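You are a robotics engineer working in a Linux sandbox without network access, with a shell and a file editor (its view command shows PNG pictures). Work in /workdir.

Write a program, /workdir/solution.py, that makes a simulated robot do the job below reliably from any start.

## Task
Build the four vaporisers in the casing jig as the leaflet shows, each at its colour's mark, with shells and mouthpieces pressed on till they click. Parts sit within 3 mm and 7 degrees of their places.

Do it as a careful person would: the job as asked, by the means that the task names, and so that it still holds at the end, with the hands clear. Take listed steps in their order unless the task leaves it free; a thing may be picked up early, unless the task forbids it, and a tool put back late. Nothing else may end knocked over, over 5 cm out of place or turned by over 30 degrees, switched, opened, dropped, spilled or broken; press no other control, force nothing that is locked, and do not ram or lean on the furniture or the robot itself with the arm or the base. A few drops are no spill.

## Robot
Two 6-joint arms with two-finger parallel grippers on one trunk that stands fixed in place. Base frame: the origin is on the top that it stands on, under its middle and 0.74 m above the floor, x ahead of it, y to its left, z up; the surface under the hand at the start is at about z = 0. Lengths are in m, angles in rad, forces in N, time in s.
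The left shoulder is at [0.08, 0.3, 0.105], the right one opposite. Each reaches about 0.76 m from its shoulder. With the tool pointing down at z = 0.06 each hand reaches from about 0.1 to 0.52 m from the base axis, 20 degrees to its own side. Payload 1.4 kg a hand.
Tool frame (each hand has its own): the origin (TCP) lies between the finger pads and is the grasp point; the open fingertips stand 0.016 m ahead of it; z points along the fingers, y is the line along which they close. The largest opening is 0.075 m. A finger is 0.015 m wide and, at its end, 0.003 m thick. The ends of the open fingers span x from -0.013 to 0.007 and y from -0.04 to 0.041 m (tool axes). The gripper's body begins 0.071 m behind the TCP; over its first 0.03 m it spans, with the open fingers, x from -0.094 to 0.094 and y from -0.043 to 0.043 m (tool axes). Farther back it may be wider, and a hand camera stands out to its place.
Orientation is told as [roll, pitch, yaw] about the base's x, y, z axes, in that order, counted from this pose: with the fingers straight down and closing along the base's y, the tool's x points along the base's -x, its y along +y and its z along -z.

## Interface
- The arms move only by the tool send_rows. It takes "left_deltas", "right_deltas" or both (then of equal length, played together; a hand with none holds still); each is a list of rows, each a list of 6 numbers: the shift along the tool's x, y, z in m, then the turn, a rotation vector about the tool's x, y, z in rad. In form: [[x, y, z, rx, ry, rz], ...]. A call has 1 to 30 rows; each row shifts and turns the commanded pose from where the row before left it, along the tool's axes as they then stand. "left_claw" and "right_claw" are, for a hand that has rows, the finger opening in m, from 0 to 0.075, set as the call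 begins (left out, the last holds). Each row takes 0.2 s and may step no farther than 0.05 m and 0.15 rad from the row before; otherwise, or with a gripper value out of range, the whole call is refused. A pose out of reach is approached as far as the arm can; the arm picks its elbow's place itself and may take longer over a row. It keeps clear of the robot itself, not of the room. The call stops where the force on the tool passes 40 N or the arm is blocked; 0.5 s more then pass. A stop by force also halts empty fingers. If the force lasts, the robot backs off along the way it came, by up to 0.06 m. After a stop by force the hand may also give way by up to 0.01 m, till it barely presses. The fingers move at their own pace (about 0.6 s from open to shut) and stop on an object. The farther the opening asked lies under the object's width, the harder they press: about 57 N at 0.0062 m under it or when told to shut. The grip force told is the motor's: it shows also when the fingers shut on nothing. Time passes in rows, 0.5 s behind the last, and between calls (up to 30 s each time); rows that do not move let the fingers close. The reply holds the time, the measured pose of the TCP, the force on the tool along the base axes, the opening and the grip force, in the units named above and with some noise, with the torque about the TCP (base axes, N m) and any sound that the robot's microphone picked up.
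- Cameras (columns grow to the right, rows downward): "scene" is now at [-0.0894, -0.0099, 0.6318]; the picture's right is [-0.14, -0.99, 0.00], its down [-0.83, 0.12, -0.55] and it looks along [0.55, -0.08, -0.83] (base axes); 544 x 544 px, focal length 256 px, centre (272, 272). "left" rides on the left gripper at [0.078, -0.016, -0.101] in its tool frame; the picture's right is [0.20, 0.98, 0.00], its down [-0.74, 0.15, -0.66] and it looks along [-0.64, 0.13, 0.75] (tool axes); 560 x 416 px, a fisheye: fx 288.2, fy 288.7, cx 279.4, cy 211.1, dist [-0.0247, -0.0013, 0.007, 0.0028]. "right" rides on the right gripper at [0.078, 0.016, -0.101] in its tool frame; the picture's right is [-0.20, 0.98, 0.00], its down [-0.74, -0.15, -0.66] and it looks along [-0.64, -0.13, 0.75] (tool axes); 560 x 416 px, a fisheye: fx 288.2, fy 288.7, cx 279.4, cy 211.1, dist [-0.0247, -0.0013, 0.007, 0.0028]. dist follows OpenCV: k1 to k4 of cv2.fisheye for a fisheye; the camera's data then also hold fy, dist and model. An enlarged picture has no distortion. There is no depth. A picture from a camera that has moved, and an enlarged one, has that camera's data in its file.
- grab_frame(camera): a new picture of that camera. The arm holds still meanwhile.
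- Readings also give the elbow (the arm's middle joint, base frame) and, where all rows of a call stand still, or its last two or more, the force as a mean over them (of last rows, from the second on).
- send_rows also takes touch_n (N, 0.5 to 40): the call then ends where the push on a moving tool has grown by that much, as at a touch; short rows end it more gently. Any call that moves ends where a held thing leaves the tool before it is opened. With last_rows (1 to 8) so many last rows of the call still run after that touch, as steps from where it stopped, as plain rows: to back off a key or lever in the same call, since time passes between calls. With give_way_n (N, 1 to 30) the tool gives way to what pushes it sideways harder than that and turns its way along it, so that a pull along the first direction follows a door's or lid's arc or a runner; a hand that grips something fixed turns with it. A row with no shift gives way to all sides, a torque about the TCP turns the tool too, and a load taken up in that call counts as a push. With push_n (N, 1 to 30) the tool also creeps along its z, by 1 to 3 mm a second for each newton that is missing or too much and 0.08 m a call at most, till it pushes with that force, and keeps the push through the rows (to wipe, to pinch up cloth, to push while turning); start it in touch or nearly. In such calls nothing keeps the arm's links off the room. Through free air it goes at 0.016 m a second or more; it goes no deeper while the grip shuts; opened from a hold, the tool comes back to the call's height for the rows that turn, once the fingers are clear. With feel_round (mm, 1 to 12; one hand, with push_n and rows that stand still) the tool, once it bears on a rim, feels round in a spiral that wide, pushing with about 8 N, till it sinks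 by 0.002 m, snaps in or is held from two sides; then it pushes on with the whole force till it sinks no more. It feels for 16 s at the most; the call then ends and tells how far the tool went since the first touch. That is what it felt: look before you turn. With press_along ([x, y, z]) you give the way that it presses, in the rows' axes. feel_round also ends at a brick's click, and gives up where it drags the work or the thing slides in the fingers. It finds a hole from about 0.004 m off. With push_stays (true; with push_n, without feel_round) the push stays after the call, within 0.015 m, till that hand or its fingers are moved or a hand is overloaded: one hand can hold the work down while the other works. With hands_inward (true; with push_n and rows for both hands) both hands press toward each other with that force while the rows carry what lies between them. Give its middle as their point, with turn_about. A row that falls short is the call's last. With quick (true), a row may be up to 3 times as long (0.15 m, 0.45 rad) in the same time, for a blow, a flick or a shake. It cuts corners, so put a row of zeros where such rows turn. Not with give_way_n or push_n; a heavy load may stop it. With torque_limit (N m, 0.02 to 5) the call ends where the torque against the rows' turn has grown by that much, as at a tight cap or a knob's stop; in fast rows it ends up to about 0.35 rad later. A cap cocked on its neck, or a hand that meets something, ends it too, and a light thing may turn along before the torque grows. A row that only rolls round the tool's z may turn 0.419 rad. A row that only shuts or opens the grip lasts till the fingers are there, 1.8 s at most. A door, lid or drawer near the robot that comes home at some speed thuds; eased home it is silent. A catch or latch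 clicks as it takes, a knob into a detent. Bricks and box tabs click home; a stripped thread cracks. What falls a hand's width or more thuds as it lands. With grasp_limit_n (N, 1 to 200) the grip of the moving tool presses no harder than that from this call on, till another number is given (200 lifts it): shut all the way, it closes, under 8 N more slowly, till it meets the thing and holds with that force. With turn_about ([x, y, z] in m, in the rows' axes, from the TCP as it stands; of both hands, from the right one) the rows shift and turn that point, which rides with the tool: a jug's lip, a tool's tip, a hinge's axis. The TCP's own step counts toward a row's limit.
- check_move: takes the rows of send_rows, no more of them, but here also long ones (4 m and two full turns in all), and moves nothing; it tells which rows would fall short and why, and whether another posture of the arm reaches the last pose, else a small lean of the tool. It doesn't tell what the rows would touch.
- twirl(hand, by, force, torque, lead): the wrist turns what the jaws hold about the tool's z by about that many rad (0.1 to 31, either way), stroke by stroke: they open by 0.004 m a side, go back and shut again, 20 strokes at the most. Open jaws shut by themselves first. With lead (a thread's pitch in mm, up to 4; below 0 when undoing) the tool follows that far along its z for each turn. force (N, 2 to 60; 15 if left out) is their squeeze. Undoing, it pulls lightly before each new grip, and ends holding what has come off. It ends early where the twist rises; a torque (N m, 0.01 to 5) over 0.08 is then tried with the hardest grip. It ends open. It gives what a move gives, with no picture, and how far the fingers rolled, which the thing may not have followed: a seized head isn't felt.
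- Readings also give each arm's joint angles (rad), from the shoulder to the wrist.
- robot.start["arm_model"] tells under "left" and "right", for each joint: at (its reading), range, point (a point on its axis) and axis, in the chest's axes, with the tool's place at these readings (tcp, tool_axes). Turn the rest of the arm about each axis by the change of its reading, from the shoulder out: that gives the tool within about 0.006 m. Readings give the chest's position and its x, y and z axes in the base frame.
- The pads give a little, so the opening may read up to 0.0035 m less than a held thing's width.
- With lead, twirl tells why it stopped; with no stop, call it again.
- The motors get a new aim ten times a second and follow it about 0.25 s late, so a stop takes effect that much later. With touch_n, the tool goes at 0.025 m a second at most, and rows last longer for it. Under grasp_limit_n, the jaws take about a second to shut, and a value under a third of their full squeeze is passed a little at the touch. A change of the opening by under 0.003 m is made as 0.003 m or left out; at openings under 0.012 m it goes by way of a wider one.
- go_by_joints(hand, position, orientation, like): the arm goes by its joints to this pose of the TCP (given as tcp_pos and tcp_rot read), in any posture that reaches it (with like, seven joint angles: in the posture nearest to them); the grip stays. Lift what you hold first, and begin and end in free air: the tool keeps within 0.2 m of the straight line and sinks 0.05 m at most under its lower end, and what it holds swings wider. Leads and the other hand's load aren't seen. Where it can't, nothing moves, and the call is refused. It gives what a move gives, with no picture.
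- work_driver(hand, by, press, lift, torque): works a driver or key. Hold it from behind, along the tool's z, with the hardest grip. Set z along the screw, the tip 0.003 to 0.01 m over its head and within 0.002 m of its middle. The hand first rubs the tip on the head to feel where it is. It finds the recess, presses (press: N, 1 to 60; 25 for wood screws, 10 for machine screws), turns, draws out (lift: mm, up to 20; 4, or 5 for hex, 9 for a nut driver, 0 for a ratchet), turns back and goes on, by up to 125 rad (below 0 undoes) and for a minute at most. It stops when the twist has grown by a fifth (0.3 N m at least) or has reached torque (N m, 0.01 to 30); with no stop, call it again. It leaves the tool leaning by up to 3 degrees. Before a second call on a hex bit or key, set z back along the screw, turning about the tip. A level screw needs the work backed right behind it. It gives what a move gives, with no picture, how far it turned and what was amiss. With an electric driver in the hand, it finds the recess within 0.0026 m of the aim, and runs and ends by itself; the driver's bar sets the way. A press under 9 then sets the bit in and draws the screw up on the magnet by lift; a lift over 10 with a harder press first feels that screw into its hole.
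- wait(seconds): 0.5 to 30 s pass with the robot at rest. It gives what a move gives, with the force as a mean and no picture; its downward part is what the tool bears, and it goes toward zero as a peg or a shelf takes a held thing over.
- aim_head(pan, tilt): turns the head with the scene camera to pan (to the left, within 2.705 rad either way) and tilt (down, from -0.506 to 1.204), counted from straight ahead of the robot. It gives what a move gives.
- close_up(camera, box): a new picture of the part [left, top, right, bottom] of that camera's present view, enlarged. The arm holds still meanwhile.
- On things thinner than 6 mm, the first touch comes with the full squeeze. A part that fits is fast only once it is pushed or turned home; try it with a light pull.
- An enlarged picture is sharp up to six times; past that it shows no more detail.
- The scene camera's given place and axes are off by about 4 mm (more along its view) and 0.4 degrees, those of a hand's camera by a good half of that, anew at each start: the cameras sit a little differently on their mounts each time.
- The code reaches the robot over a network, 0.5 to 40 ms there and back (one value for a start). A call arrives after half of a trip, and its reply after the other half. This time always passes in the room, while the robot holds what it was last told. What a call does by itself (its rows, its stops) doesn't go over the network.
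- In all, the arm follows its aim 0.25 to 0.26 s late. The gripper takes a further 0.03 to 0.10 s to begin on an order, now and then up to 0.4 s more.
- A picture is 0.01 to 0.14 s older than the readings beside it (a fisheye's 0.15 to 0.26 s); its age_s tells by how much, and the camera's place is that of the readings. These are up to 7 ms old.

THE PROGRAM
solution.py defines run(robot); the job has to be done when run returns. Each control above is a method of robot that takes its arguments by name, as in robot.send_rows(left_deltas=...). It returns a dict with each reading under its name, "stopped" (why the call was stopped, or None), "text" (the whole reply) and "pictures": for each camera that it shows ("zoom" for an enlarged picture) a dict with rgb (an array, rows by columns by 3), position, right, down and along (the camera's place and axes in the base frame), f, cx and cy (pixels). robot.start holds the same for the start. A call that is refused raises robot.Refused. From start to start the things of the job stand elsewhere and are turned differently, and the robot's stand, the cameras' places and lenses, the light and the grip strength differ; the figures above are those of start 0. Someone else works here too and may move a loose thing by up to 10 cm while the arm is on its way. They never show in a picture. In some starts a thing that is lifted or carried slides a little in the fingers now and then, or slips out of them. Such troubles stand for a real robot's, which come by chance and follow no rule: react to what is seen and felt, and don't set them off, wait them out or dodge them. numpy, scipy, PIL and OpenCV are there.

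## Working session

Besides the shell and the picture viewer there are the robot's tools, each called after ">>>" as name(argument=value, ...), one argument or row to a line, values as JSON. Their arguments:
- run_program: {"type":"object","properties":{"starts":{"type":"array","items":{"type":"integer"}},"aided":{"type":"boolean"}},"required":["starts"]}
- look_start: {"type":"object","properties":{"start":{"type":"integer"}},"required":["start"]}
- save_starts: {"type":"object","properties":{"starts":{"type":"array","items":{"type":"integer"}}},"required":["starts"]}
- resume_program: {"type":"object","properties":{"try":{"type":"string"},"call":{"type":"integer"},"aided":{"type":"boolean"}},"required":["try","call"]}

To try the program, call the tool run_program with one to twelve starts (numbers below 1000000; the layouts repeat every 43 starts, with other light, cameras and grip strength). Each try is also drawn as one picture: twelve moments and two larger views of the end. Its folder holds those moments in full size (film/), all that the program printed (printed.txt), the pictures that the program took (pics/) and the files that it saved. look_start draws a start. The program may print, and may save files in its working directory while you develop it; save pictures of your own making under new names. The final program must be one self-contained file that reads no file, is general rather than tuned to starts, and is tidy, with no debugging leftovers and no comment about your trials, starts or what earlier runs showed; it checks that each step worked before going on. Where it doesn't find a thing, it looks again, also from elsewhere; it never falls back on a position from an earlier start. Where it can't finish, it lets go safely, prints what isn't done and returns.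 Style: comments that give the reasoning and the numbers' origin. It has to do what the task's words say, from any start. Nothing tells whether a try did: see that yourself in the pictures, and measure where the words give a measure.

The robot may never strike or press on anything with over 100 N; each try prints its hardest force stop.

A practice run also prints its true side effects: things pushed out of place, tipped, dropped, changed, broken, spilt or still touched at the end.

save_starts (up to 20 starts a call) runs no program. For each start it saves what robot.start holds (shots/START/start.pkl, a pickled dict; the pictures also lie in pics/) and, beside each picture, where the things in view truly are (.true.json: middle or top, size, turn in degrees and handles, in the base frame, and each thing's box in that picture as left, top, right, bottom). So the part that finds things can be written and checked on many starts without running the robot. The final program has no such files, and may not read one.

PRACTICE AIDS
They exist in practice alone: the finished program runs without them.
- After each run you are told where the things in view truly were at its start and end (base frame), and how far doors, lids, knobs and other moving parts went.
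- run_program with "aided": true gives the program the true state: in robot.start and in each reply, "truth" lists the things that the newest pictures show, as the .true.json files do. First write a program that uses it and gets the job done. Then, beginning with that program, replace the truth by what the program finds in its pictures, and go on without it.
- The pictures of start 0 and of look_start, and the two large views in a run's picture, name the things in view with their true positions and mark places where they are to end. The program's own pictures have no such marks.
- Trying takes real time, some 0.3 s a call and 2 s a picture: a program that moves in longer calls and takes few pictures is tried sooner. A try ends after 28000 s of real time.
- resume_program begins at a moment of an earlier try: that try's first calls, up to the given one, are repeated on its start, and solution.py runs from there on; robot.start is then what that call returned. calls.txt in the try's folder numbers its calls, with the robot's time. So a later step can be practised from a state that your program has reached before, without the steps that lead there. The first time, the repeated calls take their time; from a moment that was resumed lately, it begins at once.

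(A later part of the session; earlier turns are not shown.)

```bash
cd /workdir; cat src/i_hands.py
```

```text
from h_bench import *  # DEV


# ---------------------------------------------------------------------------
# Handling: taking a part, setting it down, and building it in.
# ---------------------------------------------------------------------------
# Where a part that catches on an edge is tried next, in mm along and across the camera's
# view. Along it the pictures tell least.
PECKS = np.array([(0, 0), (0, 0), (1.2, 0), (-1.2, 0), (0, 0.9), (0, -0.9), (2.3, 0), (-2.3, 0),
                  (1.2, 1.2), (-1.2, -1.2), (1.2, -1.2), (-1.2, 1.2)]) * MM


class Hands(Bench):
    # -- Loose parts ------------------------------------------------------------

    def fit_loose(self, arm, part, margin):
        view = arm.look(apply(part.T, part.shape.corners), margin)
        T, others = part.T, self.near(part.middle, part)
        if not part.kind.symmetric:
            marks = [facing(view, part, arm.find(view, part.shape, way, part.doubt, others, trust=np.inf),
                            others + arm.screens()) for way in (T, T @ HALF_TURN)]
            dev.say("   facing %.2f %.2f" % tuple(marks))  # DEV
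            T = T @ HALF_TURN if marks[1] > marks[0] + 0.03 else T
        fit = arm.find(view, part.shape, T, part.doubt, others, trust=0.75)
        if part.kind is SHELL and band_wrong(view, part, fit.world, others + arm.screens()):
            T = fit.world @ shift(z=LENGTH * MM) @ pose(rx(np.pi))
            fit = arm.find(view, part.shape, T, part.doubt, others, trust=np.inf)
        dev.fit(view, fit, part.name)  # DEV
        dev.say("   sharp %.2f surprise %.1f" % (fit.sharpness, fit.surprise), dev.six(gap(T, fit.world)))  # DEV
        return fit

    def sight(self, arm, part, margin=16 * MM, least=0.45):
        """Finds where this arm will meet a loose part. One that lies as was thought mostly has a support
        of 0.75 or more; otherwise it is sought all round that place, in any pose. If nothing better
        turns up, the `least` will do: white on white, half of an outline is not to be seen."""
        believed = Thing(part.name, part.shape, part.T)
        fit = self.fit_loose(arm, part, margin)
        if fit.support < 0.75:
            view = arm.look(apply(part.T, part.shape.corners), 70 * MM)
            for askew in (False, True):
                part.lose(believed.middle)
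                self.search(view, self.robot_screens() + arm.screens(), norm(believed.middle - view.C[:3, 3]), [part], askew)
                dev.scene(view, [part], self.parts)  # DEV
                if part.T is not None:
                    fit = max(fit, self.fit_loose(arm, part, margin), key=lambda f: f.sharpness)
                if fit.support > 0.75:
                    break
        if fit.support < least:
            self.distrust(part, believed)
            raise Trouble(f"the {part.name} is not where it was seen")
        part.T, part.doubt = fit.world, fit.doubt + spread(1, 0.5)

    # -- The part in the hand ---------------------------------------------------

    def feel_load(self, arm, view, others):
        """Measures how the held part sits in the fingers; True if it is seen there.

        It can slide down between them, and swing a little about the line that they close along. But
        it seldom does, while glossy sides and a white ground often make a wrong pose fit fairly well:
        so the pose that it had is given up only for one that fits clearly better.
        """
        M, back = inv(arm.mount), inv(view.C)
        others = [(t.shape, back @ t.T) for t in others] + [(arm.screens()[0].shape, M)]
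        pinch, R = TIP / 2 * UP, turn6(M[:3, :3])
        down = np.r_[-arm.tool[2, :3] * [1, 0, 1], 0, 0, 0]

        def fit_from(start, T, shifts, turns, slide, slack):
            lever = np.eye(6)
            lever[:3, 3:] = -skew(T[:3, 3] - pinch)
            prior = lever @ spread(shifts, turns) @ lever.T + np.outer(down, down) * slide ** 2
            return Fit(view, arm.load, M @ T, R @ prior @ R.T, others, slack, M @ start)

        def swung(degrees):
            return shift(*pinch) @ pose(ry(degrees * DEG)) @ shift(*-pinch) @ arm.in_hand

        # Each fit is tied to the grip, since errors along the line of sight would add up from fit to fit.
        tries = ((1 * MM,) if arm.seen_well else (1 * MM, 2 * MM, 5 * MM))
        fit = max((fit_from(arm.in_hand, arm.gripped, [1, 0.5, 1], [1, 2, 1], MM, slack) for slack in tries),
                  key=lambda f: f.evidence)
        if fit.support < 0.8:
            starts = [nudge(arm.in_hand, down * by * MM) for by in (0, 2, 4, 8)] + [swung(a) for a in (-7, 7)]
            moved = max((fit_from(T, arm.in_hand, [1.5, 0.5, 1.5], [1, 5, 1], 5 * MM, slack)
                         for T in starts for slack in (2 * MM, 6 * MM)[:1 + (T is starts[0])]), key=lambda f: f.evidence)
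            dev.say("   still %.2f %.2f %.0f moved %.2f %.2f %.0f" % (fit.support, fit.sharpness, fit.evidence, moved.support, moved.sharpness, moved.evidence), dev.six(gap(fit.T, moved.T)))  # DEV
            if moved.support > 0.6 and moved.evidence > fit.evidence + 0.15 * max(fit.count, 100):
                fit, arm.gripped, arm.seen_well = moved, arm.mount @ moved.T, 0.0
        dev.say("   in hand", dev.six(gap(arm.gripped, arm.mount @ fit.T)), "step", dev.six(gap(arm.in_hand, arm.mount @ fit.T)), "sharp %.2f" % fit.sharpness)  # DEV
        view.load_fit = fit  # DEV
        seen = fit.support > (0.35 if arm.seen_well else 0.5)
        if seen and fit.sharpness > arm.seen_well - 0.12:
            arm.in_hand, arm.seen_well = arm.mount @ fit.T, max(arm.seen_well, fit.sharpness)
        return seen

    def check_load(self, arm):
        view = arm.look(apply(arm.carried, arm.load.corners), 14 * MM)
        seen = self.feel_load(arm, view, self.near(arm.tool[:3, 3]))
        dev.fit(view, view.load_fit, "held")  # DEV
        return seen

    @staticmethod
    def shifted(move, times=1):
        """Whether the part has moved in the fingers by more than the move's clearances allow for."""
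        return not move.begun and not within(move.G, inv(move.arm.in_hand), TIP * UP, times * 4 * MM, times * 6)

    def take(self, move):
        """Grips and lifts a part; leaves it alone if it turns out to lie otherwise than was planned for."""
        arm, part, planned = move.arm, move.part, move.part.T
        arm.work, part.clicked = part, part.clicked and move.begun
        tool = planned @ move.G
        try:
            if move.cornered:  # the robot's guard reckons with the opening as it is
                arm.stay(opening=move.opening)
            self.go(arm, tool @ shift(z=-BACK), tool, lifted(tool, LIFT, move.cornered), opening=move.opening)
        except Barred:
            return
        self.sight(arm, part)
        if not within(planned, part.T, part.shape.centre, 7 * MM, 9):
            return
        tool = part.T @ move.G
        blocked = (arm.line(tool @ shift(z=-0.8 * BACK), tool @ shift(z=-2 * MM), step=8 * MM) or arm.leans
                   or arm.settle(tool, 0.7 * MM))
        if not blocked:
            pinched = inv(arm.tool) @ part.T @ shift(z=move.height)
            dev.say("   closing", dev.six(gap(inv(move.G), inv(arm.tool) @ part.T)), arm.force)  # DEV
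            arm.stay(opening=0.0, grasp_limit_n=part.kind.squeeze)
        width = arm.read("gripper_width")
        dev.say("   width %.1f of %.1f" % (width / MM, move.width / MM), arm.read("grasp_force"), arm.force)  # DEV
        slant = wrap(np.arctan2(move.G[1, 1], move.G[0, 1]), np.pi)
        turned = 5 * DEG < abs(slant) < 85 * DEG and width < 0.75 * move.width
        if blocked or not move.width / (3 if turned else 2) < width < move.width + 3 * MM:
            arm.stay(opening=move.opening)
            arm.line(arm.tool @ shift(z=-BACK), step=8 * MM, rest=1)
            part.doubt = part.doubt + spread([2, 2, 0], [0, 0, 2])
            raise Trouble(f"the fingers did not get hold of the {part.name}")
        # The jaws have centred the part and squared it up between them.
        meant = inv(move.G) @ shift(z=move.height)
        arm.gripped = nudge(meant, gap(meant, pinched) * [1, 0, 1, 0, 1, 0]) @ shift(z=-move.height)
        if turned:  # gripped at a slant, it has swung round till its flat sides lie on the pads
            arm.gripped, move.width = arm.gripped @ pose(rz(slant - np.sign(slant) * np.pi / 2)), width + MM
        arm.held, arm.in_hand, arm.seen_well = part, arm.gripped, 0.0
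        if not move.begun:
            arm.line(lifted(arm.tool, LIFT, move.cornered), step=8 * MM, rest=1)
            if not self.check_load(arm):
                raise Trouble(f"the {part.name} does not sit in the fingers as it should")

    @staticmethod
    def let_go(move):
        arm = move.arm
        move.part.T, arm.held = arm.carried, None
        arm.stay(opening=move.release)
        if arm.read("gripper_width") < move.release - 2 * MM:  # a finger bears on something and would drag it along
            arm.stay(opening=move.width + 2 * MM)
        arm.line(arm.tool @ shift(z=-BACK), step=8 * MM, rest=1)

    def set_down(self, move):
        """Lowers the held part till it touches, lets it go, and sees how it has come to rest."""
        arm, part = move.arm, move.part
        tool = move.target @ inv(arm.in_hand)
        self.go(arm, shift(z=LIFT) @ tool, tool)
        height = 3 * MM if self.check_load(arm) else LIFT
        if self.shifted(move):
            return
        dev.checkpoint("over place " + part.name, self)  # DEV
        over = shift(z=height) @ move.target @ inv(arm.in_hand)
        if not (arm.line(over, step=8 * MM) or arm.leans or arm.settle(over, 1.5 * MM)):
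            arm.sink(arm.tool, np.arange(2 * MM, height + 12 * MM, 1.5 * MM), 2.5)
        arm.ease()
        self.let_go(move)
        part.T, part.doubt = move.rest, spread([2.5, 2.5, 0.7], [1, 1, 4])
        part.carries += 1
        self.sight(arm, part, 25 * MM, 0.35)

    def abandon(self, arm):
        """The last resort: lowers the held part onto whatever is under it, and opens the hand."""
        part = arm.held
        low = min(apply(arm.carried, arm.load.corners)[:, 2].min(), arm.tool[2, 3])
        arm.line(shift(z=-low - 5 * MM) @ arm.tool, step=5 * MM, touch_n=8)
        arm.held = None
        part.lose(arm.carried[:3, 3])
        arm.stay(opening=arm.read("gripper_width") + 12 * MM)
        arm.line(shift(z=LIFT) @ arm.tool @ shift(z=-BACK), step=8 * MM, rest=1)

    # -- Parts in the jig -------------------------------------------------------

    def view_nest(self, arm, nest, points):
        """A picture with the jig in it, which tells where the camera truly is. Returns it with the
        move from true poses to the poses that this arm has to go to for them."""
        view = arm.look(np.vstack([points, nest.T[:3, 3]]), 42 * MM)
        fit = arm.find(view, JIG, self.jig.T, np.zeros((6, 6)), self.things(self.jig))
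        view.jig_fit = fit  # DEV
        dev.say("   jig", dev.six(gap(self.jig.T, fit.world)), "sd", dev.six(np.sqrt(np.diag(fit.doubt))))  # DEV
        local = fit.world @ inv(self.jig.T) if fit.support > 0.5 else np.eye(4)
        view.C = inv(local) @ view.C
        view.screens = [Thing(t.name, t.shape, inv(local) @ t.T) for t in arm.screens()]
        return view, local

    def measure(self, view, nest, part, T, doubt, slack=4 * MM):
        """Fits a part that stands in a nest; doubt is in its own axes."""
        inside = nest.parts[2] if part.kind is SEAL else None
        others = [Thing(t.name, open_shell(t.paint), t.T) if t is inside else t for t in self.near(T[:3, 3], part)]
        R = turn6(T[:3, :3])
        fit = locate(view, part.shape, T, R @ doubt @ R.T + spread(0.25, 0.15), others + view.screens, slack)
        if part.kind is CORE:
            fit.mark = facing(view, part, fit, others + view.screens)
        return fit

    def seated(self, view, nest, part):
        """Whether a part sits in its place in the nest; if so, notes just how."""
        kind, seat = part.kind, nest.seats(part.kind)[0]
        doubt = spread([0.8, 0.6, 0.8], [0.6, 0.6, 1.5]) if kind is CORE else spread(1, [0.7, 0.7, 2.5])
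        fit = self.measure(view, nest, part, seat, doubt)
        dev.fit(view, [view.jig_fit, fit], "built")  # DEV
        dev.say("   built", dev.own(seat, fit.world), "mark %.2f" % fit.mark, dev.truth(part.name))  # DEV
        # Much of a core's outline is white on white.
        if fit.support < (0.42 if kind is CORE else 0.55) or not within(seat, fit.world, part.shape.centre, 3.5 * MM, 6):
            return False
        if shows_through(view, part.shape, fit, self.jig, self.near(seat[:3, 3], part) + view.screens) > 0.55:
            return False
        if kind is CORE and fit.mark < max(self.measure(view, nest, part, seat @ HALF_TURN, doubt).mark - 0.1, -0.5):
            return False
        part.T = shift(z=seat[2, 3] - fit.world[2, 3]) @ fit.world
        part.doubt = spread([0.5, 0.5, 0.8], [0.3, 0.3, 0.8])
        return True

    def refit(self, view, nest, base, move):
        """The pose of a built part that the held one is about to go onto."""
        if move.part.kind is SHELL and base.kind is CAP and move.arm.carried[2, 3] < 45 * MM:
            return base.T  # close under the shell too little of the cap is seen
        fit = self.measure(view, nest, base, base.T, base.doubt)
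        view.fits.append(fit)  # DEV
        dev.say("   base", dev.six(gap(base.T, fit.world)))  # DEV
        if fit.count > 80 and fit.support < 0.3 and not move.begun:
            dev.fit(view, view.fits, "aim")  # DEV
            raise Trouble(f"the {base.name} is no longer in its place")
        if base.kind is CAP and fit.support > 0.7:  # it has 1.5 mm of play in the nest, and may have been pushed
            base.T = shift(z=base.T[2, 3] - fit.world[2, 3]) @ fit.world
        return fit.world if fit.support > 0.55 else base.T

    def aim(self, move, nest, lips):
        """Looks at the held part and at what it goes onto. For each of the lips, returns the pose
        that this arm has to bring it down towards for it to pass."""
        arm, kind = move.arm, move.part.kind
        view, local = self.view_nest(arm, nest, apply(arm.carried, arm.load.corners))
        if not self.feel_load(arm, view, self.near(nest.T[:3, 3])):
            raise Trouble(f"the {move.part.name} does not sit in the fingers as it should")
        view.fits = [view.jig_fit, view.load_fit]  # DEV
        goals = {}
        for lip in lips:
            edge = nest.T @ shift(z=lip)
            # A shell goes over the core, which may lean, and only then onto the cap.
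            base = next((part for part in nest.parts[2::-1] if kind is not SHELL or lip > 0.02 or part.kind is CAP), None)
            if base:
                edge = self.refit(view, nest, base, move) @ shift(z=kind.level + lip - base.kind.level)
            goals[lip] = local @ shift(z=edge[2, 3] - lip - nest.T[2, 3]) @ nest.under(edge, move.target)
        dev.fit(view, view.fits, "aim")  # DEV
        return goals

    @staticmethod
    def fingers_down(move, lip):
        """The height of the held part at which the opened fingers come level with the lip."""
        fingers = placed(inv(move.arm.in_hand), hand_balls(move.release, 1))
        return lip - (fingers[:, 2] - fingers[:, 3]).min()

    def depths(self, move, lip):
        """The steps down from 2 mm over a lip: short ones past it, then on till the part must have met
        its seat. Fingers that open inside the shell wedge in it, so with a seal they stay over its rim."""
        kind, end = move.part.kind, -4.5 * MM
        if lip != kind.lips[-1]:
            end = lip - 11 * MM
        elif kind is SEAL:
            end = max(self.fingers_down(move, lip) + MM, -MM)
        steps, total = np.r_[3, 4.5, 6, 8:30:2] * MM, lip + 2 * MM - end
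        return [*steps[steps < total - 0.7 * MM], total]

    @staticmethod
    def press(arm, point):
        """Presses the held part harder and harder onto a point, till it clicks; True if it has.

        Such fits take up to 30 N. A straight push keeps the hand within 2.4 mm of its line; if it
        strays farther, the stack is tipping under it and is brought upright again.
        """
        for _ in range(14):
            off = (point - arm.carried[:3, 3]) * [1, 1, 0]
            if norm(off) > 2.6 * MM and not arm.held.clicked:
                arm.line(shift(*off) @ arm.tool, step=1.5 * MM, rest=1)
                dev.say("      steer", dev.six(gap(pose(arm.carried[:3, :3], point), arm.carried)), arm.force.round(1))  # DEV
            if arm.held.clicked or arm.force[2] > 34 or arm.bear(point, 4):
                break
            dev.say("      press", dev.six(gap(pose(arm.carried[:3, :3], point), arm.carried)), arm.force.round(1), ["snap"] * arm.held.clicked)  # DEV
        return arm.held.clicked

    def pass_lip(self, move, nest, goals, lips):
        """Brings the held part down past the first of its lips; past the last, on till it is home."""
        arm, kind = move.arm, move.part.kind
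        lip, last = lips[0], len(lips) == 1
        for tried, peck in enumerate(PECKS):
            height = gap(goals[lip], arm.carried)[2]
            if tried == 0 and height < lip - 2 * MM:  # it was gripped where it already stood
                met = not last or arm.sink(arm.tool, np.arange(2 * MM, max(height, 0) + 5 * MM, 2 * MM))
            else:
                if height < lip - 2 * MM:
                    arm.line(shift(z=lip - height) @ arm.tool, step=4 * MM)
                guard = dict(touch_n=12) if height > lip + 30 * MM else {}
                clear = lip + (8 if tried else 4) * MM  # what it has caught on may have tipped, and must come free
                if arm.line(shift(z=clear) @ goals[lip] @ inv(arm.in_hand), step=5 * MM, rest=1, **guard):
                    break
                if tried < 2 or tried % 2 == 0:
                    goals.update(self.aim(move, nest, lips))
                    if self.shifted(move, 2):
                        break
                along = unit((goals[lip] - arm.camera())[:3, 3] * [1, 1, 0])
                offset = peck[0] * along + peck[1] * np.cross(UP, along) + (lip + 2 * MM) * UP
                over = shift(*offset) @ goals[lip] @ inv(arm.in_hand)
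                if arm.line(over) or arm.settle(over):
                    break
                dev.say("   peck", tried, dev.own(goals[lip], arm.carried), arm.force)  # DEV
                met = arm.sink(over, self.depths(move, lip), 3.5 if last else 6)
            height = gap(goals[lip], arm.carried)[2]
            dev.say("   lowered", met, "lip %.1f" % (lip / MM), dev.own(goals[lip], arm.carried), arm.force)  # DEV
            # Heights are seen to about 2 mm, so a stop that is less far past the lip may be on it. A shell
            # slides freely over the core, but also drags it over if it stays on: at first any stop is a catch.
            past = lip - (4 if tried > 3 else 9) * MM
            if last:
                past = min(lip - 2.3 * MM, (2.6 if kind.clicks and tried < 4 and not move.begun else 5) * MM)
            if kind is CAP and tried:  # the fingers may have stopped it, on the nest's rim
                past = max(past, self.fingers_down(move, lip) + MM)
            if not met or height < past or move.part.clicked:
                if not last and met:
                    arm.ease()
                if not (last and kind.clicks) or self.press(arm, goals[lip][:3, 3]):
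                    return
                break  # it has slid in the fingers by now, or it is wedged
            arm.ease()
        raise Trouble(f"the {move.part.name} does not go home")

    def build_in(self, move, nest):
        """Puts the held part in its place, lets it go and checks it."""
        arm, part, kind = move.arm, move.part, move.part.kind
        if not move.begun:
            self.go(arm, shift(z=kind.rise + HOVER) @ move.target @ inv(arm.in_hand))
        dev.checkpoint("hover " + part.name, self)  # DEV
        try:
            goals = self.aim(move, nest, kind.lips)
            if self.shifted(move):
                return
            for k in range(len(kind.lips)):
                self.pass_lip(move, nest, goals, kind.lips[k:])
        except Trouble:
            nest.doubtful = True
            if arm.held:
                arm.ease()
                height = gap(move.target, arm.carried)[2]
                # Pulled off again, it might take the others along; let go, it finds its own way straight.
                # If it has had that chance and still stands too high, something is in its way.
                stuck = move.begun and gap(move.target, part.T)[2] > 3 * MM
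                if part.clicked or (kind.clicks and not stuck and height < 0.8 * kind.lips[0] - 2 * MM):
                    self.let_go(move)
                    part.lose()
                else:
                    arm.line(shift(z=kind.rise + HOVER - height) @ arm.tool, step=6 * MM, rest=1)
            raise
        arm.ease()
        dev.versus(arm, "in")  # DEV
        self.let_go(move)
        view, _ = self.view_nest(arm, nest, apply(move.target, part.shape.corners))
        if not self.seated(view, nest, part):
            nest.doubtful = True
            part.lose()
            raise Trouble(f"the {part.name} is not seen in its place")
        nest.parts.append(part)
        dev.checkpoint("built " + part.name, self)  # DEV

    def inspect(self, nest):
        """Finds out with a hand's camera what truly stands in a nest. A part is taken to have left
        its place only if two views say so."""
        kind = nest.kind or MOUTHPIECE
        corners = apply(nest.seats(kind)[0], next(iter(kind.shapes.values())).corners)
        points = np.vstack([corners[::len(corners) // 30], apply(self.jig.T, JIG.points[::40])])
        others = [t for t in self.things(self.jig) if t not in nest.parts]
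        for last in (False, True):
            arm = self.go_and_see(corners.mean(0), (0.17, 0.22), points, self.rng.random(len(points)), others)
            if arm is None:
                raise Trouble("no hand can look at the jig")
            view, _ = self.view_nest(arm, nest, corners)
            part = next((p for p in self.missing() if nest.takes(p)), None)
            if part and self.on_its_way(view, nest, part):
                break
            if not nest.parts or self.seated(view, nest, nest.parts[-1]):
                if part is None or last:
                    break
            elif last:
                nest.parts.pop().lose()
                while nest.parts and not self.seated(view, nest, nest.parts[-1]):
                    nest.parts.pop().lose()
        nest.doubtful = False

    def on_its_way(self, view, nest, part):
        """Seeks a missing part in its seat and on the way down to it; True if it is there."""
        kind = part.kind
        if self.seated(view, nest, part):
            if part.clicked or not kind.clicks:
                nest.parts.append(part)
            return True
        heights = np.arange(3 * MM, kind.lips[0] + 4 * MM, (3 + 3 * (kind is SHELL)) * MM)
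        ways = [pose(rx(a * DEG)) @ turn for a in ((0,) if kind is SHELL else (0, 15, -15))
                for turn in [np.eye(4), HALF_TURN][:2 - kind.symmetric]]
        fits = [self.measure(view, nest, part, nest.seats(kind)[0] @ shift(z=height) @ way, spread(2.5, 6), 5 * MM)
                for height in heights for way in ways]
        fit = max(fits, key=lambda f: f.sharpness + f.mark)
        dev.fit(view, fit, "on its way")  # DEV
        dev.say("   at", dev.own(nest.seats(kind)[0], fit.world))  # DEV
        if fit.support > 0.7:
            part.T, part.doubt = fit.world, spread(1.5, 2)
        return fit.support > 0.7
```

```bash
cd /workdir; cat src/j_job.py
```

```text
from i_hands import *  # DEV


# ---------------------------------------------------------------------------
# The job: what to do next, and what to do when that goes wrong.
# ---------------------------------------------------------------------------
class Job(Hands):
    TRIES = 12  # so many troubles with one nest, and it is left as it is
    PATIENCE = 40  # the same for the whole job
    ROUNDS = 400  # a job without troubles takes about 70

    def __init__(self, robot):
        super().__init__(robot)
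        self.move, self.nest = None, None  # the move under way, and the nest that it is made for
        self.checked = None  # the step at which stock was last taken; None after a trouble
        self.fumbles = 0  # troubles with the part that is now in the hand

    def step(self):
        """The first of the leaflet's steps that is not done, and the nests that still need it."""
        nests = [nest for nest in self.nests if nest.kind and nest.troubles < self.TRIES]
        nests = [nest for nest in nests if nest in dev.choose(self)]  # DEV
        step = min((len(nest.parts) for nest in nests), default=len(STEPS))
        return step, [nest for nest in nests if len(nest.parts) == step]

    def take_stock(self):
        """Finds out anew where everything is."""
        view, screens = self.survey()
        for nest in self.nests:
            if nest.doubtful or any(nest.takes(part) and part.last_seen is not None
                                    and norm((part.last_seen - nest.T[:3, 3])[:2]) < 0.04 for part in self.missing()):
                self.inspect(nest)
        sought = self.missing()
        patches = self.search(view, screens, 0.75, sought)
        for part in sought:
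            if part.T is not None and any(t.shape is part.shape and norm(t.middle - part.middle) < 10 * MM for t in self.misread):
                patches.append(part.middle)
                part.T = None
        dev.scene(view, self.parts, screens)  # DEV
        for arm in self.arms:
            if not arm.calibrated:
                self.calibrate(arm)
        step, nests = self.step()
        needed = any(nest.takes(part) for nest in nests for part in self.missing())
        if self.missing():
            self.scout(view, screens, patches, 10 if needed else 5 * bool(nests))
        self.checked = step
        dev.checkpoint("stock", self)  # DEV

    def planner(self, part):
        return Planner(self.arms, self.things(), part, self.zone, self.move)

    def in_the_way(self, nest, part):
        """Whether another loose part is where this one has to come down."""
        seat, kind = nest.seats(part.kind)[0], part.kind
        points = np.vstack([apply(shift(z=z) @ seat, part.shape.points[::5]) for z in np.linspace(0, kind.rise + HOVER, 5)])
        others = [other for other in self.loose() if other is not part]
        return room_among(others, np.c_[points, np.zeros(len(points))]).min() < 2 * MM

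    def seats_for(self, part):
        return next(nest for nest in self.nests if part.paint in (nest.colour, WHITE)).seats(part.kind)

    def choose(self, nests):
        """The best move for one of these nests. Where there is none, one that makes room."""
        options, crowded = [], []
        for nest in nests:
            for part in [part for part in self.loose() if nest.takes(part)]:
                planner, seat = self.planner(part), nest.begun(part)
                if seat is not None:
                    move = planner.straight_in(planner.builds([seat]))
                    move.begun = True
                else:
                    move = Move() if self.in_the_way(nest, part) else planner.to_seat(nest.seats(part.kind))
                if np.isfinite(move.cost):
                    options.append((move.cost + 0.3 * (move.arm is not self.out), move, nest))
                else:
                    crowded.append((nest, part, nest.T[:3, 3] if planner.can_pick() else part.middle))
            if options and not nest.kind.coloured:  # any of the like parts will do for any nest
                break
        if options:
            return min(options, key=lambda option: option[0])[1:]
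        for reach in (0.06, 0.11):
            for nest, part, spot in crowded:
                for other in sorted(self.loose(), key=lambda other: norm((other.middle - spot)[:2])):
                    if other is not part and norm((other.middle - spot)[:2]) < reach + other.shape.radius:
                        move = self.planner(other).aside(self.seats_for(other), [part.middle, nest.T[:3, 3]])
                        if np.isfinite(move.cost):
                            return move, nest
        for nest, part, _ in crowded:  # set down anywhere else, it may lie better
            move = self.planner(part).aside(nest.seats(part.kind), [part.middle]) if part.carries < 4 else Move()
            if np.isfinite(move.cost):
                return move, nest
        for nest in nests:
            nest.troubles += 3
        for _, part, _ in crowded:
            self.distrust(part, part)
        raise Trouble(f"no {nests[0].kind.name} that is still needed can be {'gripped' if crowded else 'found'}")

    def deliver(self):
        """Brings the held part to where it was meant for. If it has slid, that is planned anew;
        after a trouble it is set down, so that stock can be taken."""
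        arm, part, nest = self.move.arm, self.move.part, self.nest
        if self.fumbles > 3:
            return self.abandon(arm)
        if self.fumbles or self.shifted(self.move):
            planner, move = self.planner(part), Move()
            if nest.takes(part) and not self.fumbles and not self.in_the_way(nest, part):
                move = planner.to_seat(nest.seats(part.kind))
            if np.isinf(move.cost):
                move = planner.aside(self.seats_for(part), [nest.T[:3, 3]])
            # Failing all else, it goes back to where it was taken from.
            self.move = move if np.isfinite(move.cost) else Move(0, planner, arm, -1, part.T, 3 * MM, part.T)
            dev.move(self.move, "REPLAN")  # DEV
        if self.move.rest is None:
            self.build_in(self.move, nest)
        else:
            self.set_down(self.move)

    def advance(self):
        """Does the next thing that there is to do; False when nothing is left."""
        if self.out and self.out.held:
            self.deliver()
            return True
        self.unfold()
        self.move, self.nest, self.fumbles = None, None, 0
        step, nests = self.step()
        if step != self.checked:
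            self.take_stock()
        elif nests:
            self.move, self.nest = self.choose(nests)
            dev.move(self.move, "MOVE")  # DEV
            self.take(self.move)
        else:
            return False
        return True

    def work(self):
        troubles = 0
        for _ in range(self.ROUNDS):
            try:
                if troubles > self.PATIENCE or not self.advance():
                    return
            except (Trouble, self.robot.Refused, ValueError, cv2.error) as trouble:
                dev.trouble(trouble, self)  # DEV
                print(f"Looking again: {trouble}.")
                troubles, self.checked = troubles + 1, None
                if self.move:
                    self.fumbles += 1
                    self.nest.troubles += 1
                    ways = [self.move.G, HALF_TURN @ self.move.G][:1 + self.move.part.kind.symmetric]
                    self.move.part.failed += [(self.move.arm, G) for G in ways]

    def close(self):
        """Leaves the hands empty and clear, and tells what is not done."""
        for _ in range(3):
            try:
                if self.out and self.out.held:
                    self.abandon(self.out)
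                self.park()
            except (Trouble, self.robot.Refused) as trouble:
                print(f"While parking: {trouble}.")
        undone = [f"{COLOURS[nest.colour]} from its {nest.kind.name} on" for nest in self.nests if nest.kind]
        if not self.nests:
            print("Not done: the jig was not found.")
        else:
            print(f"Not done: {'; '.join(undone)}." if undone else "All four vaporisers are built.")


def run(robot):
    job = Job(robot)
    job.work()
    job.close()
```

```bash
cd /workdir; sed -n 686,900p runs/037_start118/dev.txt | cut -c1-220
```

```text
 864 1436 jig support 0.9903156681563724
 864 1436 rack 0.9570068034050931 (0.6 0.0 -0.1)mm (0.0 -0.0 -0.1)deg
 864 1436 leaflet 1.0 (-0.7 0.2 -0.3)mm (0.0 0.0 -0.2)deg
 864 1436 lid 0.999986755963109 (1.4 1.9 0.1)mm (0.0 -0.0 -0.1)deg
 864 1437    #121 scene; missing []
 864 1437    CK 659 stock 323 MB
 864 1464 MOVE top seal left cost 1.9 width 10 height 10 lean 12 final
 880 1480    #122 top seal sup 0.92 n 189
 880 1480    sharp 0.86 surprise 1.4 (-0.8 -0.6 0.7)mm (-0.8 0.6 -0.2)deg
 883 1483    closing (-0.4 -0.4 -0.4)mm (0.2 0.1 0.1)deg [ 0.   0.4 -0.1]
 885 1485    width 6.8 of 9.6 13.6 [-0.12  0.61  0.28]
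 886 1489    in hand (0.6 -0.0 0.7)mm (-0.2 0.3 -0.4)deg step (0.6 -0.0 0.7)mm (-0.2 0.3 -0.4)deg sharp 0.76
 886 1489    #123 held sup 0.94 n 136
 886 1489    carry 9 rows, top 169
 889 1491    ! stopped in row 6 (left hand): the held thing left the tool; the commanded pose is now the measured one
 889 1491 TROUBLE the top seal slipped out of the left hand
 894 1502 jig support 0.9936632479212529
 894 1502 rack 0.9561795333070632 (0.6 0.1 -0.1)mm (0.0 -0.0 -0.1)deg
 894 1502 leaflet 1.0 (-0.6 0.1 -0.3)mm (0.0 0.0 -0.2)deg
 894 1502 lid 1.0 (1.3 1.9 0.1)mm (0.0 -0.0 -0.1)deg
 900 1509    jig (0.3 -0.1 -0.4)mm (-0.1 -0.1 0.1)deg sd (0.1 0.2 0.4)mm (0.1 0.2 0.0)deg
 900 1509    #124 built sup 1.00 n 297 sup 0.45 n 169
 900 1509    built (2.1 -0.4 -1.8)mm (0.2 -0.3 0.2)deg mark 0.00 []
 900 1515    #125 on its way sup 0.68 n 190
 900 1515    at (2.9 -0.1 11.8)mm (-9.3 0.2 -0.8)deg
 900 1515    #126 built sup 1.00 n 297 sup 0.94 n 251
 900 1515    built (-0.0 0.1 -1.1)mm (0.2 -0.2 -0.7)deg mark 0.00 []
 909 1525    jig (-0.2 0.1 0.2)mm (0.1 -0.0 -0.0)deg sd (0.1 0.1 0.4)mm (0.2 0.2 0.0)deg
 909 1526    #127 built sup 0.99 n 390 sup 0.74 n 184
 909 1526    built (0.5 1.2 2.7)mm (0.6 0.2 -0.6)deg mark 0.00 []
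 909 1526    #128 scene; missing []
 909 1526    CK 688 stock 323 MB
 909 1555 MOVE top seal right cost 1.9 width 10 height 10 lean 18 final
 921 1562    #129 top seal sup 0.94 n 185
 921 1562    sharp 0.85 surprise 1.4 (-1.2 -1.6 0.5)mm (-0.5 0.2 2.3)deg
 924 1564    closing (0.1 0.3 -0.6)mm (0.0 0.1 -0.1)deg [ 2.5  0.2 -0.4]
 926 1566    width 7.2 of 9.6 8.9 [-0.16  0.04  0.2 ]
 928 1569    in hand (-0.8 -0.1 -0.0)mm (0.5 -0.4 0.0)deg step (-0.8 -0.1 -0.0)mm (0.5 -0.4 0.0)deg sharp 0.81
 928 1569    #130 held sup 0.95 n 130
 928 1570    carry 23 rows, top 186
 933 1577    CK 700 hover top seal 323 MB
 933 1579    jig (0.0 0.4 0.1)mm (-0.0 0.1 -0.0)deg sd (0.1 0.2 0.4)mm (0.2 0.2 0.1)deg
 933 1579    in hand (-0.8 -0.2 -0.2)mm (1.4 -0.3 0.8)deg step (-0.0 -0.1 -0.2)mm (0.9 0.1 0.8)deg sharp 0.60
 933 1579    base (0.1 0.9 -0.8)mm (-0.5 0.3 -1.7)deg
 933 1579    #131 aim sup 1.00 n 203 sup 0.93 n 124 sup 0.87 n 253
 935 1583    jig (-0.0 0.2 0.3)mm (0.0 0.0 0.0)deg sd (0.1 0.2 0.4)mm (0.2 0.2 0.1)deg
 935 1583    in hand (-0.5 -0.0 -0.5)mm (0.6 0.3 -0.0)deg step (0.3 0.1 -0.5)mm (0.1 0.7 -0.0)deg sharp 0.64
 935 1583    base (0.1 0.8 -0.4)mm (-0.4 0.1 -1.9)deg
 935 1583    #132 aim sup 1.00 n 198 sup 0.87 n 130 sup 0.73 n 252
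 938 1587    peck 0 (0.3 0.7 11.6)mm (-0.0 -0.1 -0.2)deg [ 0.3  0.6 -0.1]
 939 1589       sink 3.0 (-0.4 -0.7 -4.5)mm (-0.3 0.1 0.1)deg [1.1 1.7 1.6]
 940 1590       sink 4.5 (0.1 -0.5 -4.9)mm (-0.3 0.1 0.1)deg [ 1.2  1.4 -0.5]
 941 1591       sink 6.0 (-0.1 -0.5 -6.6)mm (-0.3 0.1 0.1)deg [-0.1 -0.1  0. ]
 942 1592       sink 8.3 (-0.3 -0.5 -9.7)mm (-0.3 0.1 0.1)deg [ 1.6  1.3 -0.1]
 942 1592    lowered False lip 9.7 (0.6 -0.3 2.0)mm (-0.1 -0.3 0.1)deg [ 1.6  1.3 -0.1]
 951 1603    jig (0.3 -0.0 0.2)mm (0.0 0.0 -0.1)deg sd (0.1 0.2 0.4)mm (0.2 0.2 0.1)deg
 951 1603    #133 built sup 1.00 n 216 sup 0.80 n 140
 951 1603    built (-0.4 0.4 0.4)mm (0.4 0.6 -1.2)deg mark 0.00 []
 951 1603    CK 716 built top seal 323 MB
 951 1614 MOVE top seal right cost 1.6 width 10 height 10 lean 12 final
 959 1621    #134 top seal sup 0.92 n 189
 959 1621    sharp 0.87 surprise 0.8 (-1.1 -1.3 0.0)mm (-0.2 -0.3 -0.5)deg
 961 1623    closing (0.5 -0.1 -0.5)mm (-0.0 0.2 -0.3)deg [-0.3  0.8  0.5]
 963 1625    width 6.0 of 9.6 24.1 [-0.42 -0.08  0.1 ]
 965 1629    in hand (-0.2 0.0 -0.1)mm (0.5 0.6 0.3)deg step (-0.2 0.0 -0.1)mm (0.5 0.6 0.3)deg sharp 0.79
 965 1629    #135 held sup 0.95 n 135
 965 1630    carry 17 rows, top 179
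 969 1635    CK 726 hover top seal 323 MB
 969 1637    jig (-0.2 0.2 -0.3)mm (-0.0 0.0 0.1)deg sd (0.1 0.3 0.4)mm (0.1 0.2 0.0)deg
 969 1637    in hand (0.6 0.1 0.9)mm (0.5 1.6 -0.1)deg step (0.8 0.1 1.0)mm (0.0 1.0 -0.5)deg sharp 0.68
 969 1637    base (-0.1 -0.2 -1.6)mm (-0.1 0.0 -0.7)deg
 969 1637    #136 aim sup 1.00 n 331 sup 0.85 n 131 sup 0.92 n 256
 971 1641    jig (0.1 0.0 -0.2)mm (0.1 0.0 -0.1)deg sd (0.1 0.3 0.4)mm (0.1 0.2 0.0)deg
 971 1641    in hand (0.7 0.1 0.9)mm (0.3 2.1 0.1)deg step (0.1 0.0 0.0)mm (-0.2 0.5 0.3)deg sharp 0.75
 971 1642    base (-0.1 -0.2 -1.3)mm (0.0 0.1 -1.0)deg
 971 1642    #137 aim sup 1.00 n 329 sup 0.93 n 131 sup 0.73 n 256
 974 1646    peck 0 (0.3 -0.3 11.3)mm (-0.2 0.1 -0.1)deg [ 0.1 -0.8 -0.6]
 976 1648       sink 3.0 (0.5 -0.6 -2.2)mm (0.1 0.1 -0.1)deg [ 0.3 -0.6 -0.2]
 976 1649       sink 4.5 (-0.0 -1.1 -4.4)mm (0.0 0.2 -0.1)deg [0.7 0.2 0.2]
 977 1650       sink 6.0 (-0.0 -1.1 -5.8)mm (0.1 0.1 -0.1)deg [ 0.8 -0.6  0.6]
 978 1652       sink 8.0 (-0.0 -0.8 -6.9)mm (0.1 0.1 0.0)deg [0.  0.2 1.3]
 979 1653       sink 10.1 (0.1 -0.7 -8.8)mm (0.2 0.0 -0.1)deg [0.8 0.1 1.1]
 979 1653    lowered False lip 9.7 (0.6 0.1 2.9)mm (-0.1 0.2 -0.1)deg [0.8 0.1 1.1]
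 982 1658    jig (0.2 -0.2 0.2)mm (0.0 0.0 -0.0)deg sd (0.0 0.3 0.4)mm (0.1 0.2 0.0)deg
 982 1658    #138 built sup 1.00 n 333 sup 0.78 n 137
 982 1658    built (0.1 0.1 0.2)mm (0.4 0.6 -1.0)deg mark 0.00 []
 982 1659    CK 742 built top seal 323 MB
 982 1661 MOVE top seal right cost 2.3 width 16 height 10 lean 6 final
 988 1667    #139 top seal sup 0.94 n 180
 988 1667    sharp 0.88 surprise 1.2 (1.7 -0.1 0.5)mm (-0.2 -0.7 0.1)deg
 990 1668    closing (-0.2 0.2 -0.8)mm (0.1 0.0 0.1)deg [ 0.1 -0.3  1. ]
 992 1670    width 12.7 of 16.0 18.1 [-0.16 -0.45  0.76]
 993 1675    in hand (-0.2 -0.0 -0.3)mm (0.2 0.7 0.8)deg step (-0.2 -0.0 -0.3)mm (0.2 0.7 0.8)deg sharp 0.89
 993 1675    #140 held sup 0.96 n 138
 993 1676    carry 14 rows, top 189
 997 1681    CK 752 hover top seal 323 MB
 997 1683    jig (0.1 -0.1 -0.3)mm (0.0 0.0 -0.0)deg sd (0.2 0.1 0.4)mm (0.2 0.2 0.1)deg
 997 1683    in hand (-0.2 0.1 -0.4)mm (0.1 0.9 0.6)deg step (-0.1 0.1 -0.1)mm (-0.1 0.2 -0.1)deg sharp 0.55
 997 1683    base (0.3 0.2 -1.0)mm (0.6 0.7 0.8)deg
 997 1683    #141 aim sup 0.99 n 434 sup 0.82 n 137 sup 0.93 n 259
 999 1687    jig (0.3 -0.4 -0.1)mm (0.0 0.0 -0.0)deg sd (0.2 0.1 0.4)mm (0.2 0.2 0.1)deg
 999 1687    in hand (-0.2 0.1 -0.4)mm (0.3 0.9 0.4)deg step (-0.1 0.1 -0.1)mm (0.1 0.3 -0.4)deg sharp 0.71
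 999 1687    base (0.3 0.2 -0.9)mm (0.7 0.7 0.9)deg
 999 1687    #142 aim sup 0.98 n 434 sup 0.87 n 137 sup 0.94 n 260
1001 1690    peck 0 (0.5 0.0 12.0)mm (-0.0 -0.2 -0.1)deg [-1.2 -0.7 -1.1]
1002 1691       sink 3.0 (-0.4 0.0 -2.2)mm (0.1 -0.1 -0.2)deg [0.  0.6 1.1]
1003 1693       sink 4.5 (-0.6 -0.5 -3.9)mm (0.1 0.1 -0.2)deg [0.6 0.4 0.3]
1004 1694       sink 6.0 (-0.7 0.1 -4.6)mm (0.1 0.1 -0.1)deg [ 0.3 -0.5  1.2]
1004 1695       sink 8.0 (-0.8 -0.1 -7.4)mm (0.1 0.1 -0.1)deg [ 0.6 -0.7  1.1]
1005 1696       sink 9.1 (-0.2 -0.3 -7.7)mm (0.1 -0.1 -0.2)deg [-0.3 -0.4  0.4]
1005 1696    lowered False lip 9.7 (-0.3 0.2 4.0)mm (-0.1 -0.1 -0.2)deg [-0.3 -0.4  0.4]
1009 1702    jig (-0.6 0.2 0.0)mm (-0.0 -0.0 0.1)deg sd (0.2 0.1 0.4)mm (0.2 0.2 0.1)deg
1009 1703    #143 built sup 0.99 n 374 sup 0.92 n 133
1009 1703    built (0.4 0.8 0.5)mm (0.6 -0.3 -0.4)deg mark 0.00 []
1009 1703    CK 766 built top seal 323 MB
1013 1714 jig support 0.9959131394875999
1013 1714 rack 0.9567473161679491 (0.6 0.0 -0.1)mm (0.0 -0.0 -0.1)deg
1013 1714 leaflet 1.0 (-0.6 0.2 -0.3)mm (-0.0 0.0 -0.2)deg
1013 1715 lid 0.999987489669485 (1.3 1.9 0.1)mm (0.0 -0.0 -0.1)deg
1013 1715    #144 scene; missing []
1013 1715    CK 778 stock 336 MB
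1013 1728 MOVE blue mouthpiece right cost 0.3 width 10 height 27 lean 12 final
1028 1738    #145 blue mouthpiece sup 0.94 n 226
1028 1738    sharp 0.81 surprise 1.4 (0.2 0.2 -1.2)mm (-0.1 -0.3 -0.7)deg
1030 1740    closing (-0.4 -0.3 -1.0)mm (0.1 -0.2 -0.1)deg [-2.1 -0.1  0. ]
1031 1741    width 9.6 of 10.4 50.0 [-0.73 -0.22  0.13]
1033 1744    in hand (-0.5 -0.3 0.4)mm (0.4 -0.7 0.4)deg step (-0.5 -0.3 0.4)mm (0.4 -0.7 0.4)deg sharp 0.81
1033 1744    #146 held sup 0.95 n 186
1033 1745    carry 8 rows, top 214
1035 1748    CK 788 hover blue mouthpiece 359 MB
1035 1750    jig (0.1 0.0 -0.2)mm (-0.0 0.0 -0.1)deg sd (0.1 0.2 0.4)mm (0.1 0.2 0.0)deg
1035 1750    in hand (-0.5 -0.1 0.4)mm (0.1 -0.8 0.4)deg step (-0.1 0.2 -0.1)mm (-0.3 -0.1 -0.0)deg sharp 0.67
1035 1750    base (0.0 -0.3 -0.8)mm (0.2 -0.2 -0.2)deg
1035 1750    #147 aim sup 0.99 n 351 sup 0.90 n 186 sup 0.93 n 235
1037 1753    jig (0.0 -0.0 -0.1)mm (0.0 0.0 0.0)deg sd (0.1 0.2 0.4)mm (0.1 0.2 0.0)deg
1037 1754    in hand (-0.6 -0.1 0.4)mm (0.0 -0.8 0.4)deg step (-0.1 0.2 -0.0)mm (-0.4 -0.1 0.0)deg sharp 0.60
1037 1754    base (-0.0 -0.4 -0.5)mm (0.2 -0.5 -0.2)deg
1037 1754    #148 aim sup 0.99 n 347 sup 0.82 n 186 sup 0.93 n 225
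1038 1755    peck 0 (-0.1 -0.2 6.2)mm (-0.1 0.3 0.1)deg [1.9 0.8 1.3]
1039 1756       sink 3.0 (0.3 0.6 -3.5)mm (-0.2 -0.1 0.1)deg [1.5 1.1 0. ]
1040 1757       sink 4.5 (0.4 0.2 -4.8)mm (-0.3 -0.1 0.1)deg [0.3 0.3 0.6]
1041 1759       sink 6.0 (1.1 0.8 -6.2)mm (-0.2 -0.1 0.1)deg [0.8 0.2 0.5]
1042 1761       sink 8.0 (0.9 1.2 -6.9)mm (0.1 -0.2 0.0)deg [2.  0.6 6.3]
1042 1761    lowered True lip 5.0 (1.2 -1.0 0.1)mm (-0.2 -0.1 0.0)deg [2.  0.6 6.3]
1043 1763       press (0.9 1.3 -0.7)mm (0.0 0.0 0.0)deg [ 0.3  0.3 10.3] []
1044 1765       press (0.4 0.8 -1.1)mm (0.0 0.0 0.0)deg [-0.3 -0.9 11.4] []
1045 1767       press (0.8 0.5 -2.0)mm (0.0 0.0 0.0)deg [-0.3 -0.6 16.8] []
1046 1768    ! heard: snap
1046 1768       press (0.0 1.4 -2.9)mm (0.0 0.0 0.0)deg [ 0.1  0.  20.6] ['snap']
1050 1773    jig (0.1 0.1 0.4)mm (0.0 0.0 -0.0)deg sd (0.0 0.3 0.4)mm (0.1 0.2 0.0)deg
1050 1774    #149 built sup 0.97 n 353 sup 0.89 n 229
1050 1774    built (0.5 -0.5 -0.8)mm (-0.7 0.3 0.4)deg mark 0.00 []
1050 1774    CK 804 built blue mouthpiece 359 MB
1050 1792 MOVE purple mouthpiece right cost 6.0 width 38 height 9 lean 114 via tilt 111 at [ 415. -185.]
1062 1801    #150 purple mouthpiece sup 0.88 n 242
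1062 1801    sharp 0.79 surprise 1.3 (1.1 -1.2 -2.1)mm (-1.0 -0.4 0.7)deg
1064 1802    closing (0.5 -0.0 -0.4)mm (0.0 0.1 -0.0)deg [0.  0.  0.3]
1066 1804    width 36.7 of 38.0 50.2 [ 0.68 -0.31  1.35]
1067 1807    in hand (-0.9 -0.3 -0.9)mm (0.0 0.2 -0.4)deg step (-0.9 -0.3 -0.9)mm (0.0 0.2 -0.4)deg sharp 0.72
1067 1807    #151 held sup 0.90 n 228
1067 1807    carry 15 rows, top 62
1071 1812    in hand (-0.9 -0.2 -0.9)mm (0.2 0.2 -0.1)deg step (-0.1 0.0 -0.0)mm (0.2 0.0 0.2)deg sharp 0.69
1071 1812    #152 held sup 0.88 n 227
1071 1812    CK 815 over place purple mouthpiece 359 MB
1074 1814       sink 2.0 (0.0 0.1 -2.1)mm (0.0 -0.0 -0.1)deg [-0.6  0.   0.4]
1074 1815       sink 3.5 (0.8 -0.4 -3.5)mm (0.1 -0.1 -0.1)deg [ 0.7 -0.2  0.7]
1075 1816       sink 5.0 (0.8 -0.4 -5.4)mm (0.1 -0.1 -0.1)deg [ 0.2 -0.3  0.4]
1076 1817       sink 6.5 (0.5 -0.1 -6.6)mm (0.1 -0.1 -0.1)deg [0.4 0.2 4.5]
1080 1821    #153 purple mouthpiece sup 0.91 n 241
1080 1821    sharp 0.81 surprise 1.1 (0.3 1.5 -0.8)mm (0.1 -0.1 -0.0)deg
1080 1843 MOVE purple mouthpiece right cost 3.8 width 38 height 9 lean 60 via tilt 24 at [ 239. -236.]
1095 1853    #154 purple mouthpiece sup 0.95 n 214
1095 1853    sharp 0.77 surprise 1.5 (0.3 1.3 0.4)mm (-0.5 -0.1 -0.1)deg
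1097 1855    closing (-0.4 0.0 0.2)mm (0.0 0.1 0.1)deg [-0.5 -0.3  0.3]
1099 1856    width 36.7 of 38.0 49.4 [ 0.67 -0.4   0.24]
1100 1859    in hand (-0.9 -0.3 0.1)mm (0.6 0.2 0.1)deg step (-0.9 -0.3 0.1)mm (0.6 0.2 0.1)deg sharp 0.79
1100 1859    #155 held sup 0.96 n 190
1100 1859    carry 20 rows, top 110
1105 1866    in hand (-1.1 -0.3 0.5)mm (0.6 0.2 0.0)deg step (-0.2 -0.1 0.3)mm (-0.0 0.0 -0.0)deg sharp 0.82
1105 1866    #156 held sup 0.93 n 190
1105 1866    CK 835 over place purple mouthpiece 359 MB
1107 1869       sink 2.0 (-0.1 -0.3 -2.1)mm (-0.0 -0.0 0.0)deg [-0.6  0.4 -0.2]
1108 1869       sink 3.5 (0.1 0.1 -3.5)mm (0.0 -0.1 0.0)deg [0.3 0.4 0.2]
1109 1870       sink 5.0 (0.1 -0.1 -4.8)mm (-0.0 -0.0 0.0)deg [0.4 0.7 0.5]
1110 1872       sink 6.5 (-0.1 -0.0 -5.4)mm (0.0 0.0 -0.1)deg [0.5 0.  1.8]
1111 1873       sink 8.0 (-0.4 0.8 -5.7)mm (0.2 0.3 -0.2)deg [ 2.  -1.9  5.8]
1114 1877    #157 purple mouthpiece sup 0.93 n 209
1114 1877    sharp 0.79 surprise 1.4 (-0.3 -0.2 -1.1)mm (-0.0 -0.2 -0.4)deg
1114 1887 MOVE purple mouthpiece right cost 0.3 width 10 height 27 lean 12 final
1125 1896    #158 purple mouthpiece sup 0.92 n 228
1125 1896    sharp 0.79 surprise 1.2 (0.9 0.5 -0.5)mm (-0.0 0.1 0.2)deg
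1128 1897    closing (0.4 -0.3 0.6)mm (-0.0 -0.1 0.2)deg [ 0.1 -0.5  0.9]
1128 1898    width 9.5 of 10.4 49.9 [-0.24  0.08  0.21]
1130 1901    in hand (-0.5 -0.2 -0.2)mm (0.1 -0.5 0.5)deg step (-0.5 -0.2 -0.2)mm (0.1 -0.5 0.5)deg sharp 0.76
1130 1901    #159 held sup 0.92 n 188
1130 1902    carry 10 rows, top 174
1133 1904    CK 855 hover purple mouthpiece 359 MB
1133 1906    jig (-0.3 -0.1 -0.0)mm (-0.1 -0.0 0.2)deg sd (0.1 0.3 0.4)mm (0.1 0.2 0.0)deg
1133 1906    in hand (-0.2 0.5 -0.6)mm (-1.0 -0.3 0.1)deg step (0.3 0.7 -0.3)mm (-1.1 0.2 -0.4)deg sharp 0.62
1133 1906    base (0.1 0.0 0.2)mm (0.3 -0.1 -0.1)deg
1133 1906    #160 aim sup 0.99 n 353 sup 0.83 n 189 sup 0.90 n 249
1135 1909    jig (-0.1 0.0 0.2)mm (0.0 0.0 -0.1)deg sd (0.1 0.3 0.4)mm (0.1 0.2 0.0)deg
1135 1909    in hand (-0.5 0.3 -0.3)mm (-0.8 -0.5 0.0)deg step (0.1 0.4 -0.1)mm (-0.9 0.1 -0.5)deg sharp 0.58
1135 1909    base (0.0 0.0 -0.1)mm (0.3 -0.0 -0.3)deg
1135 1909    #161 aim sup 0.99 n 339 sup 0.82 n 189 sup 0.92 n 216
1138 1912    peck 0 (0.3 0.0 6.9)mm (0.1 0.1 -0.0)deg [1.6 0.1 1.3]
1139 1913       sink 3.0 (0.3 -0.0 -2.5)mm (0.1 -0.1 -0.0)deg [ 0.  -0.5  0.9]
1140 1914       sink 4.5 (-0.1 -0.3 -3.9)mm (0.1 -0.0 0.0)deg [1.2 0.2 0.1]
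1141 1915       sink 6.0 (-0.4 -0.6 -6.3)mm (0.1 -0.0 0.0)deg [0.1 0.8 0.1]
1142 1917       sink 8.0 (0.8 -0.1 -7.1)mm (0.3 -0.3 -0.0)deg [1.1 1.2 1.6]
1143 1918       sink 10.0 (0.1 0.3 -7.9)mm (0.5 -0.3 -0.0)deg [-0.1 -0.1  5.2]
1143 1918    lowered True lip 5.0 (-0.6 0.3 -0.9)mm (0.3 0.5 -0.0)deg [-0.1 -0.1  5.2]
1144 1920       press (0.2 0.4 -1.3)mm (0.0 0.0 0.0)deg [1.  0.7 8.7] []
1145 1921       press (0.3 0.5 -2.1)mm (0.0 0.0 0.0)deg [-0.5 -0.1 13.7] []
1146 1923    ! heard: snap
```

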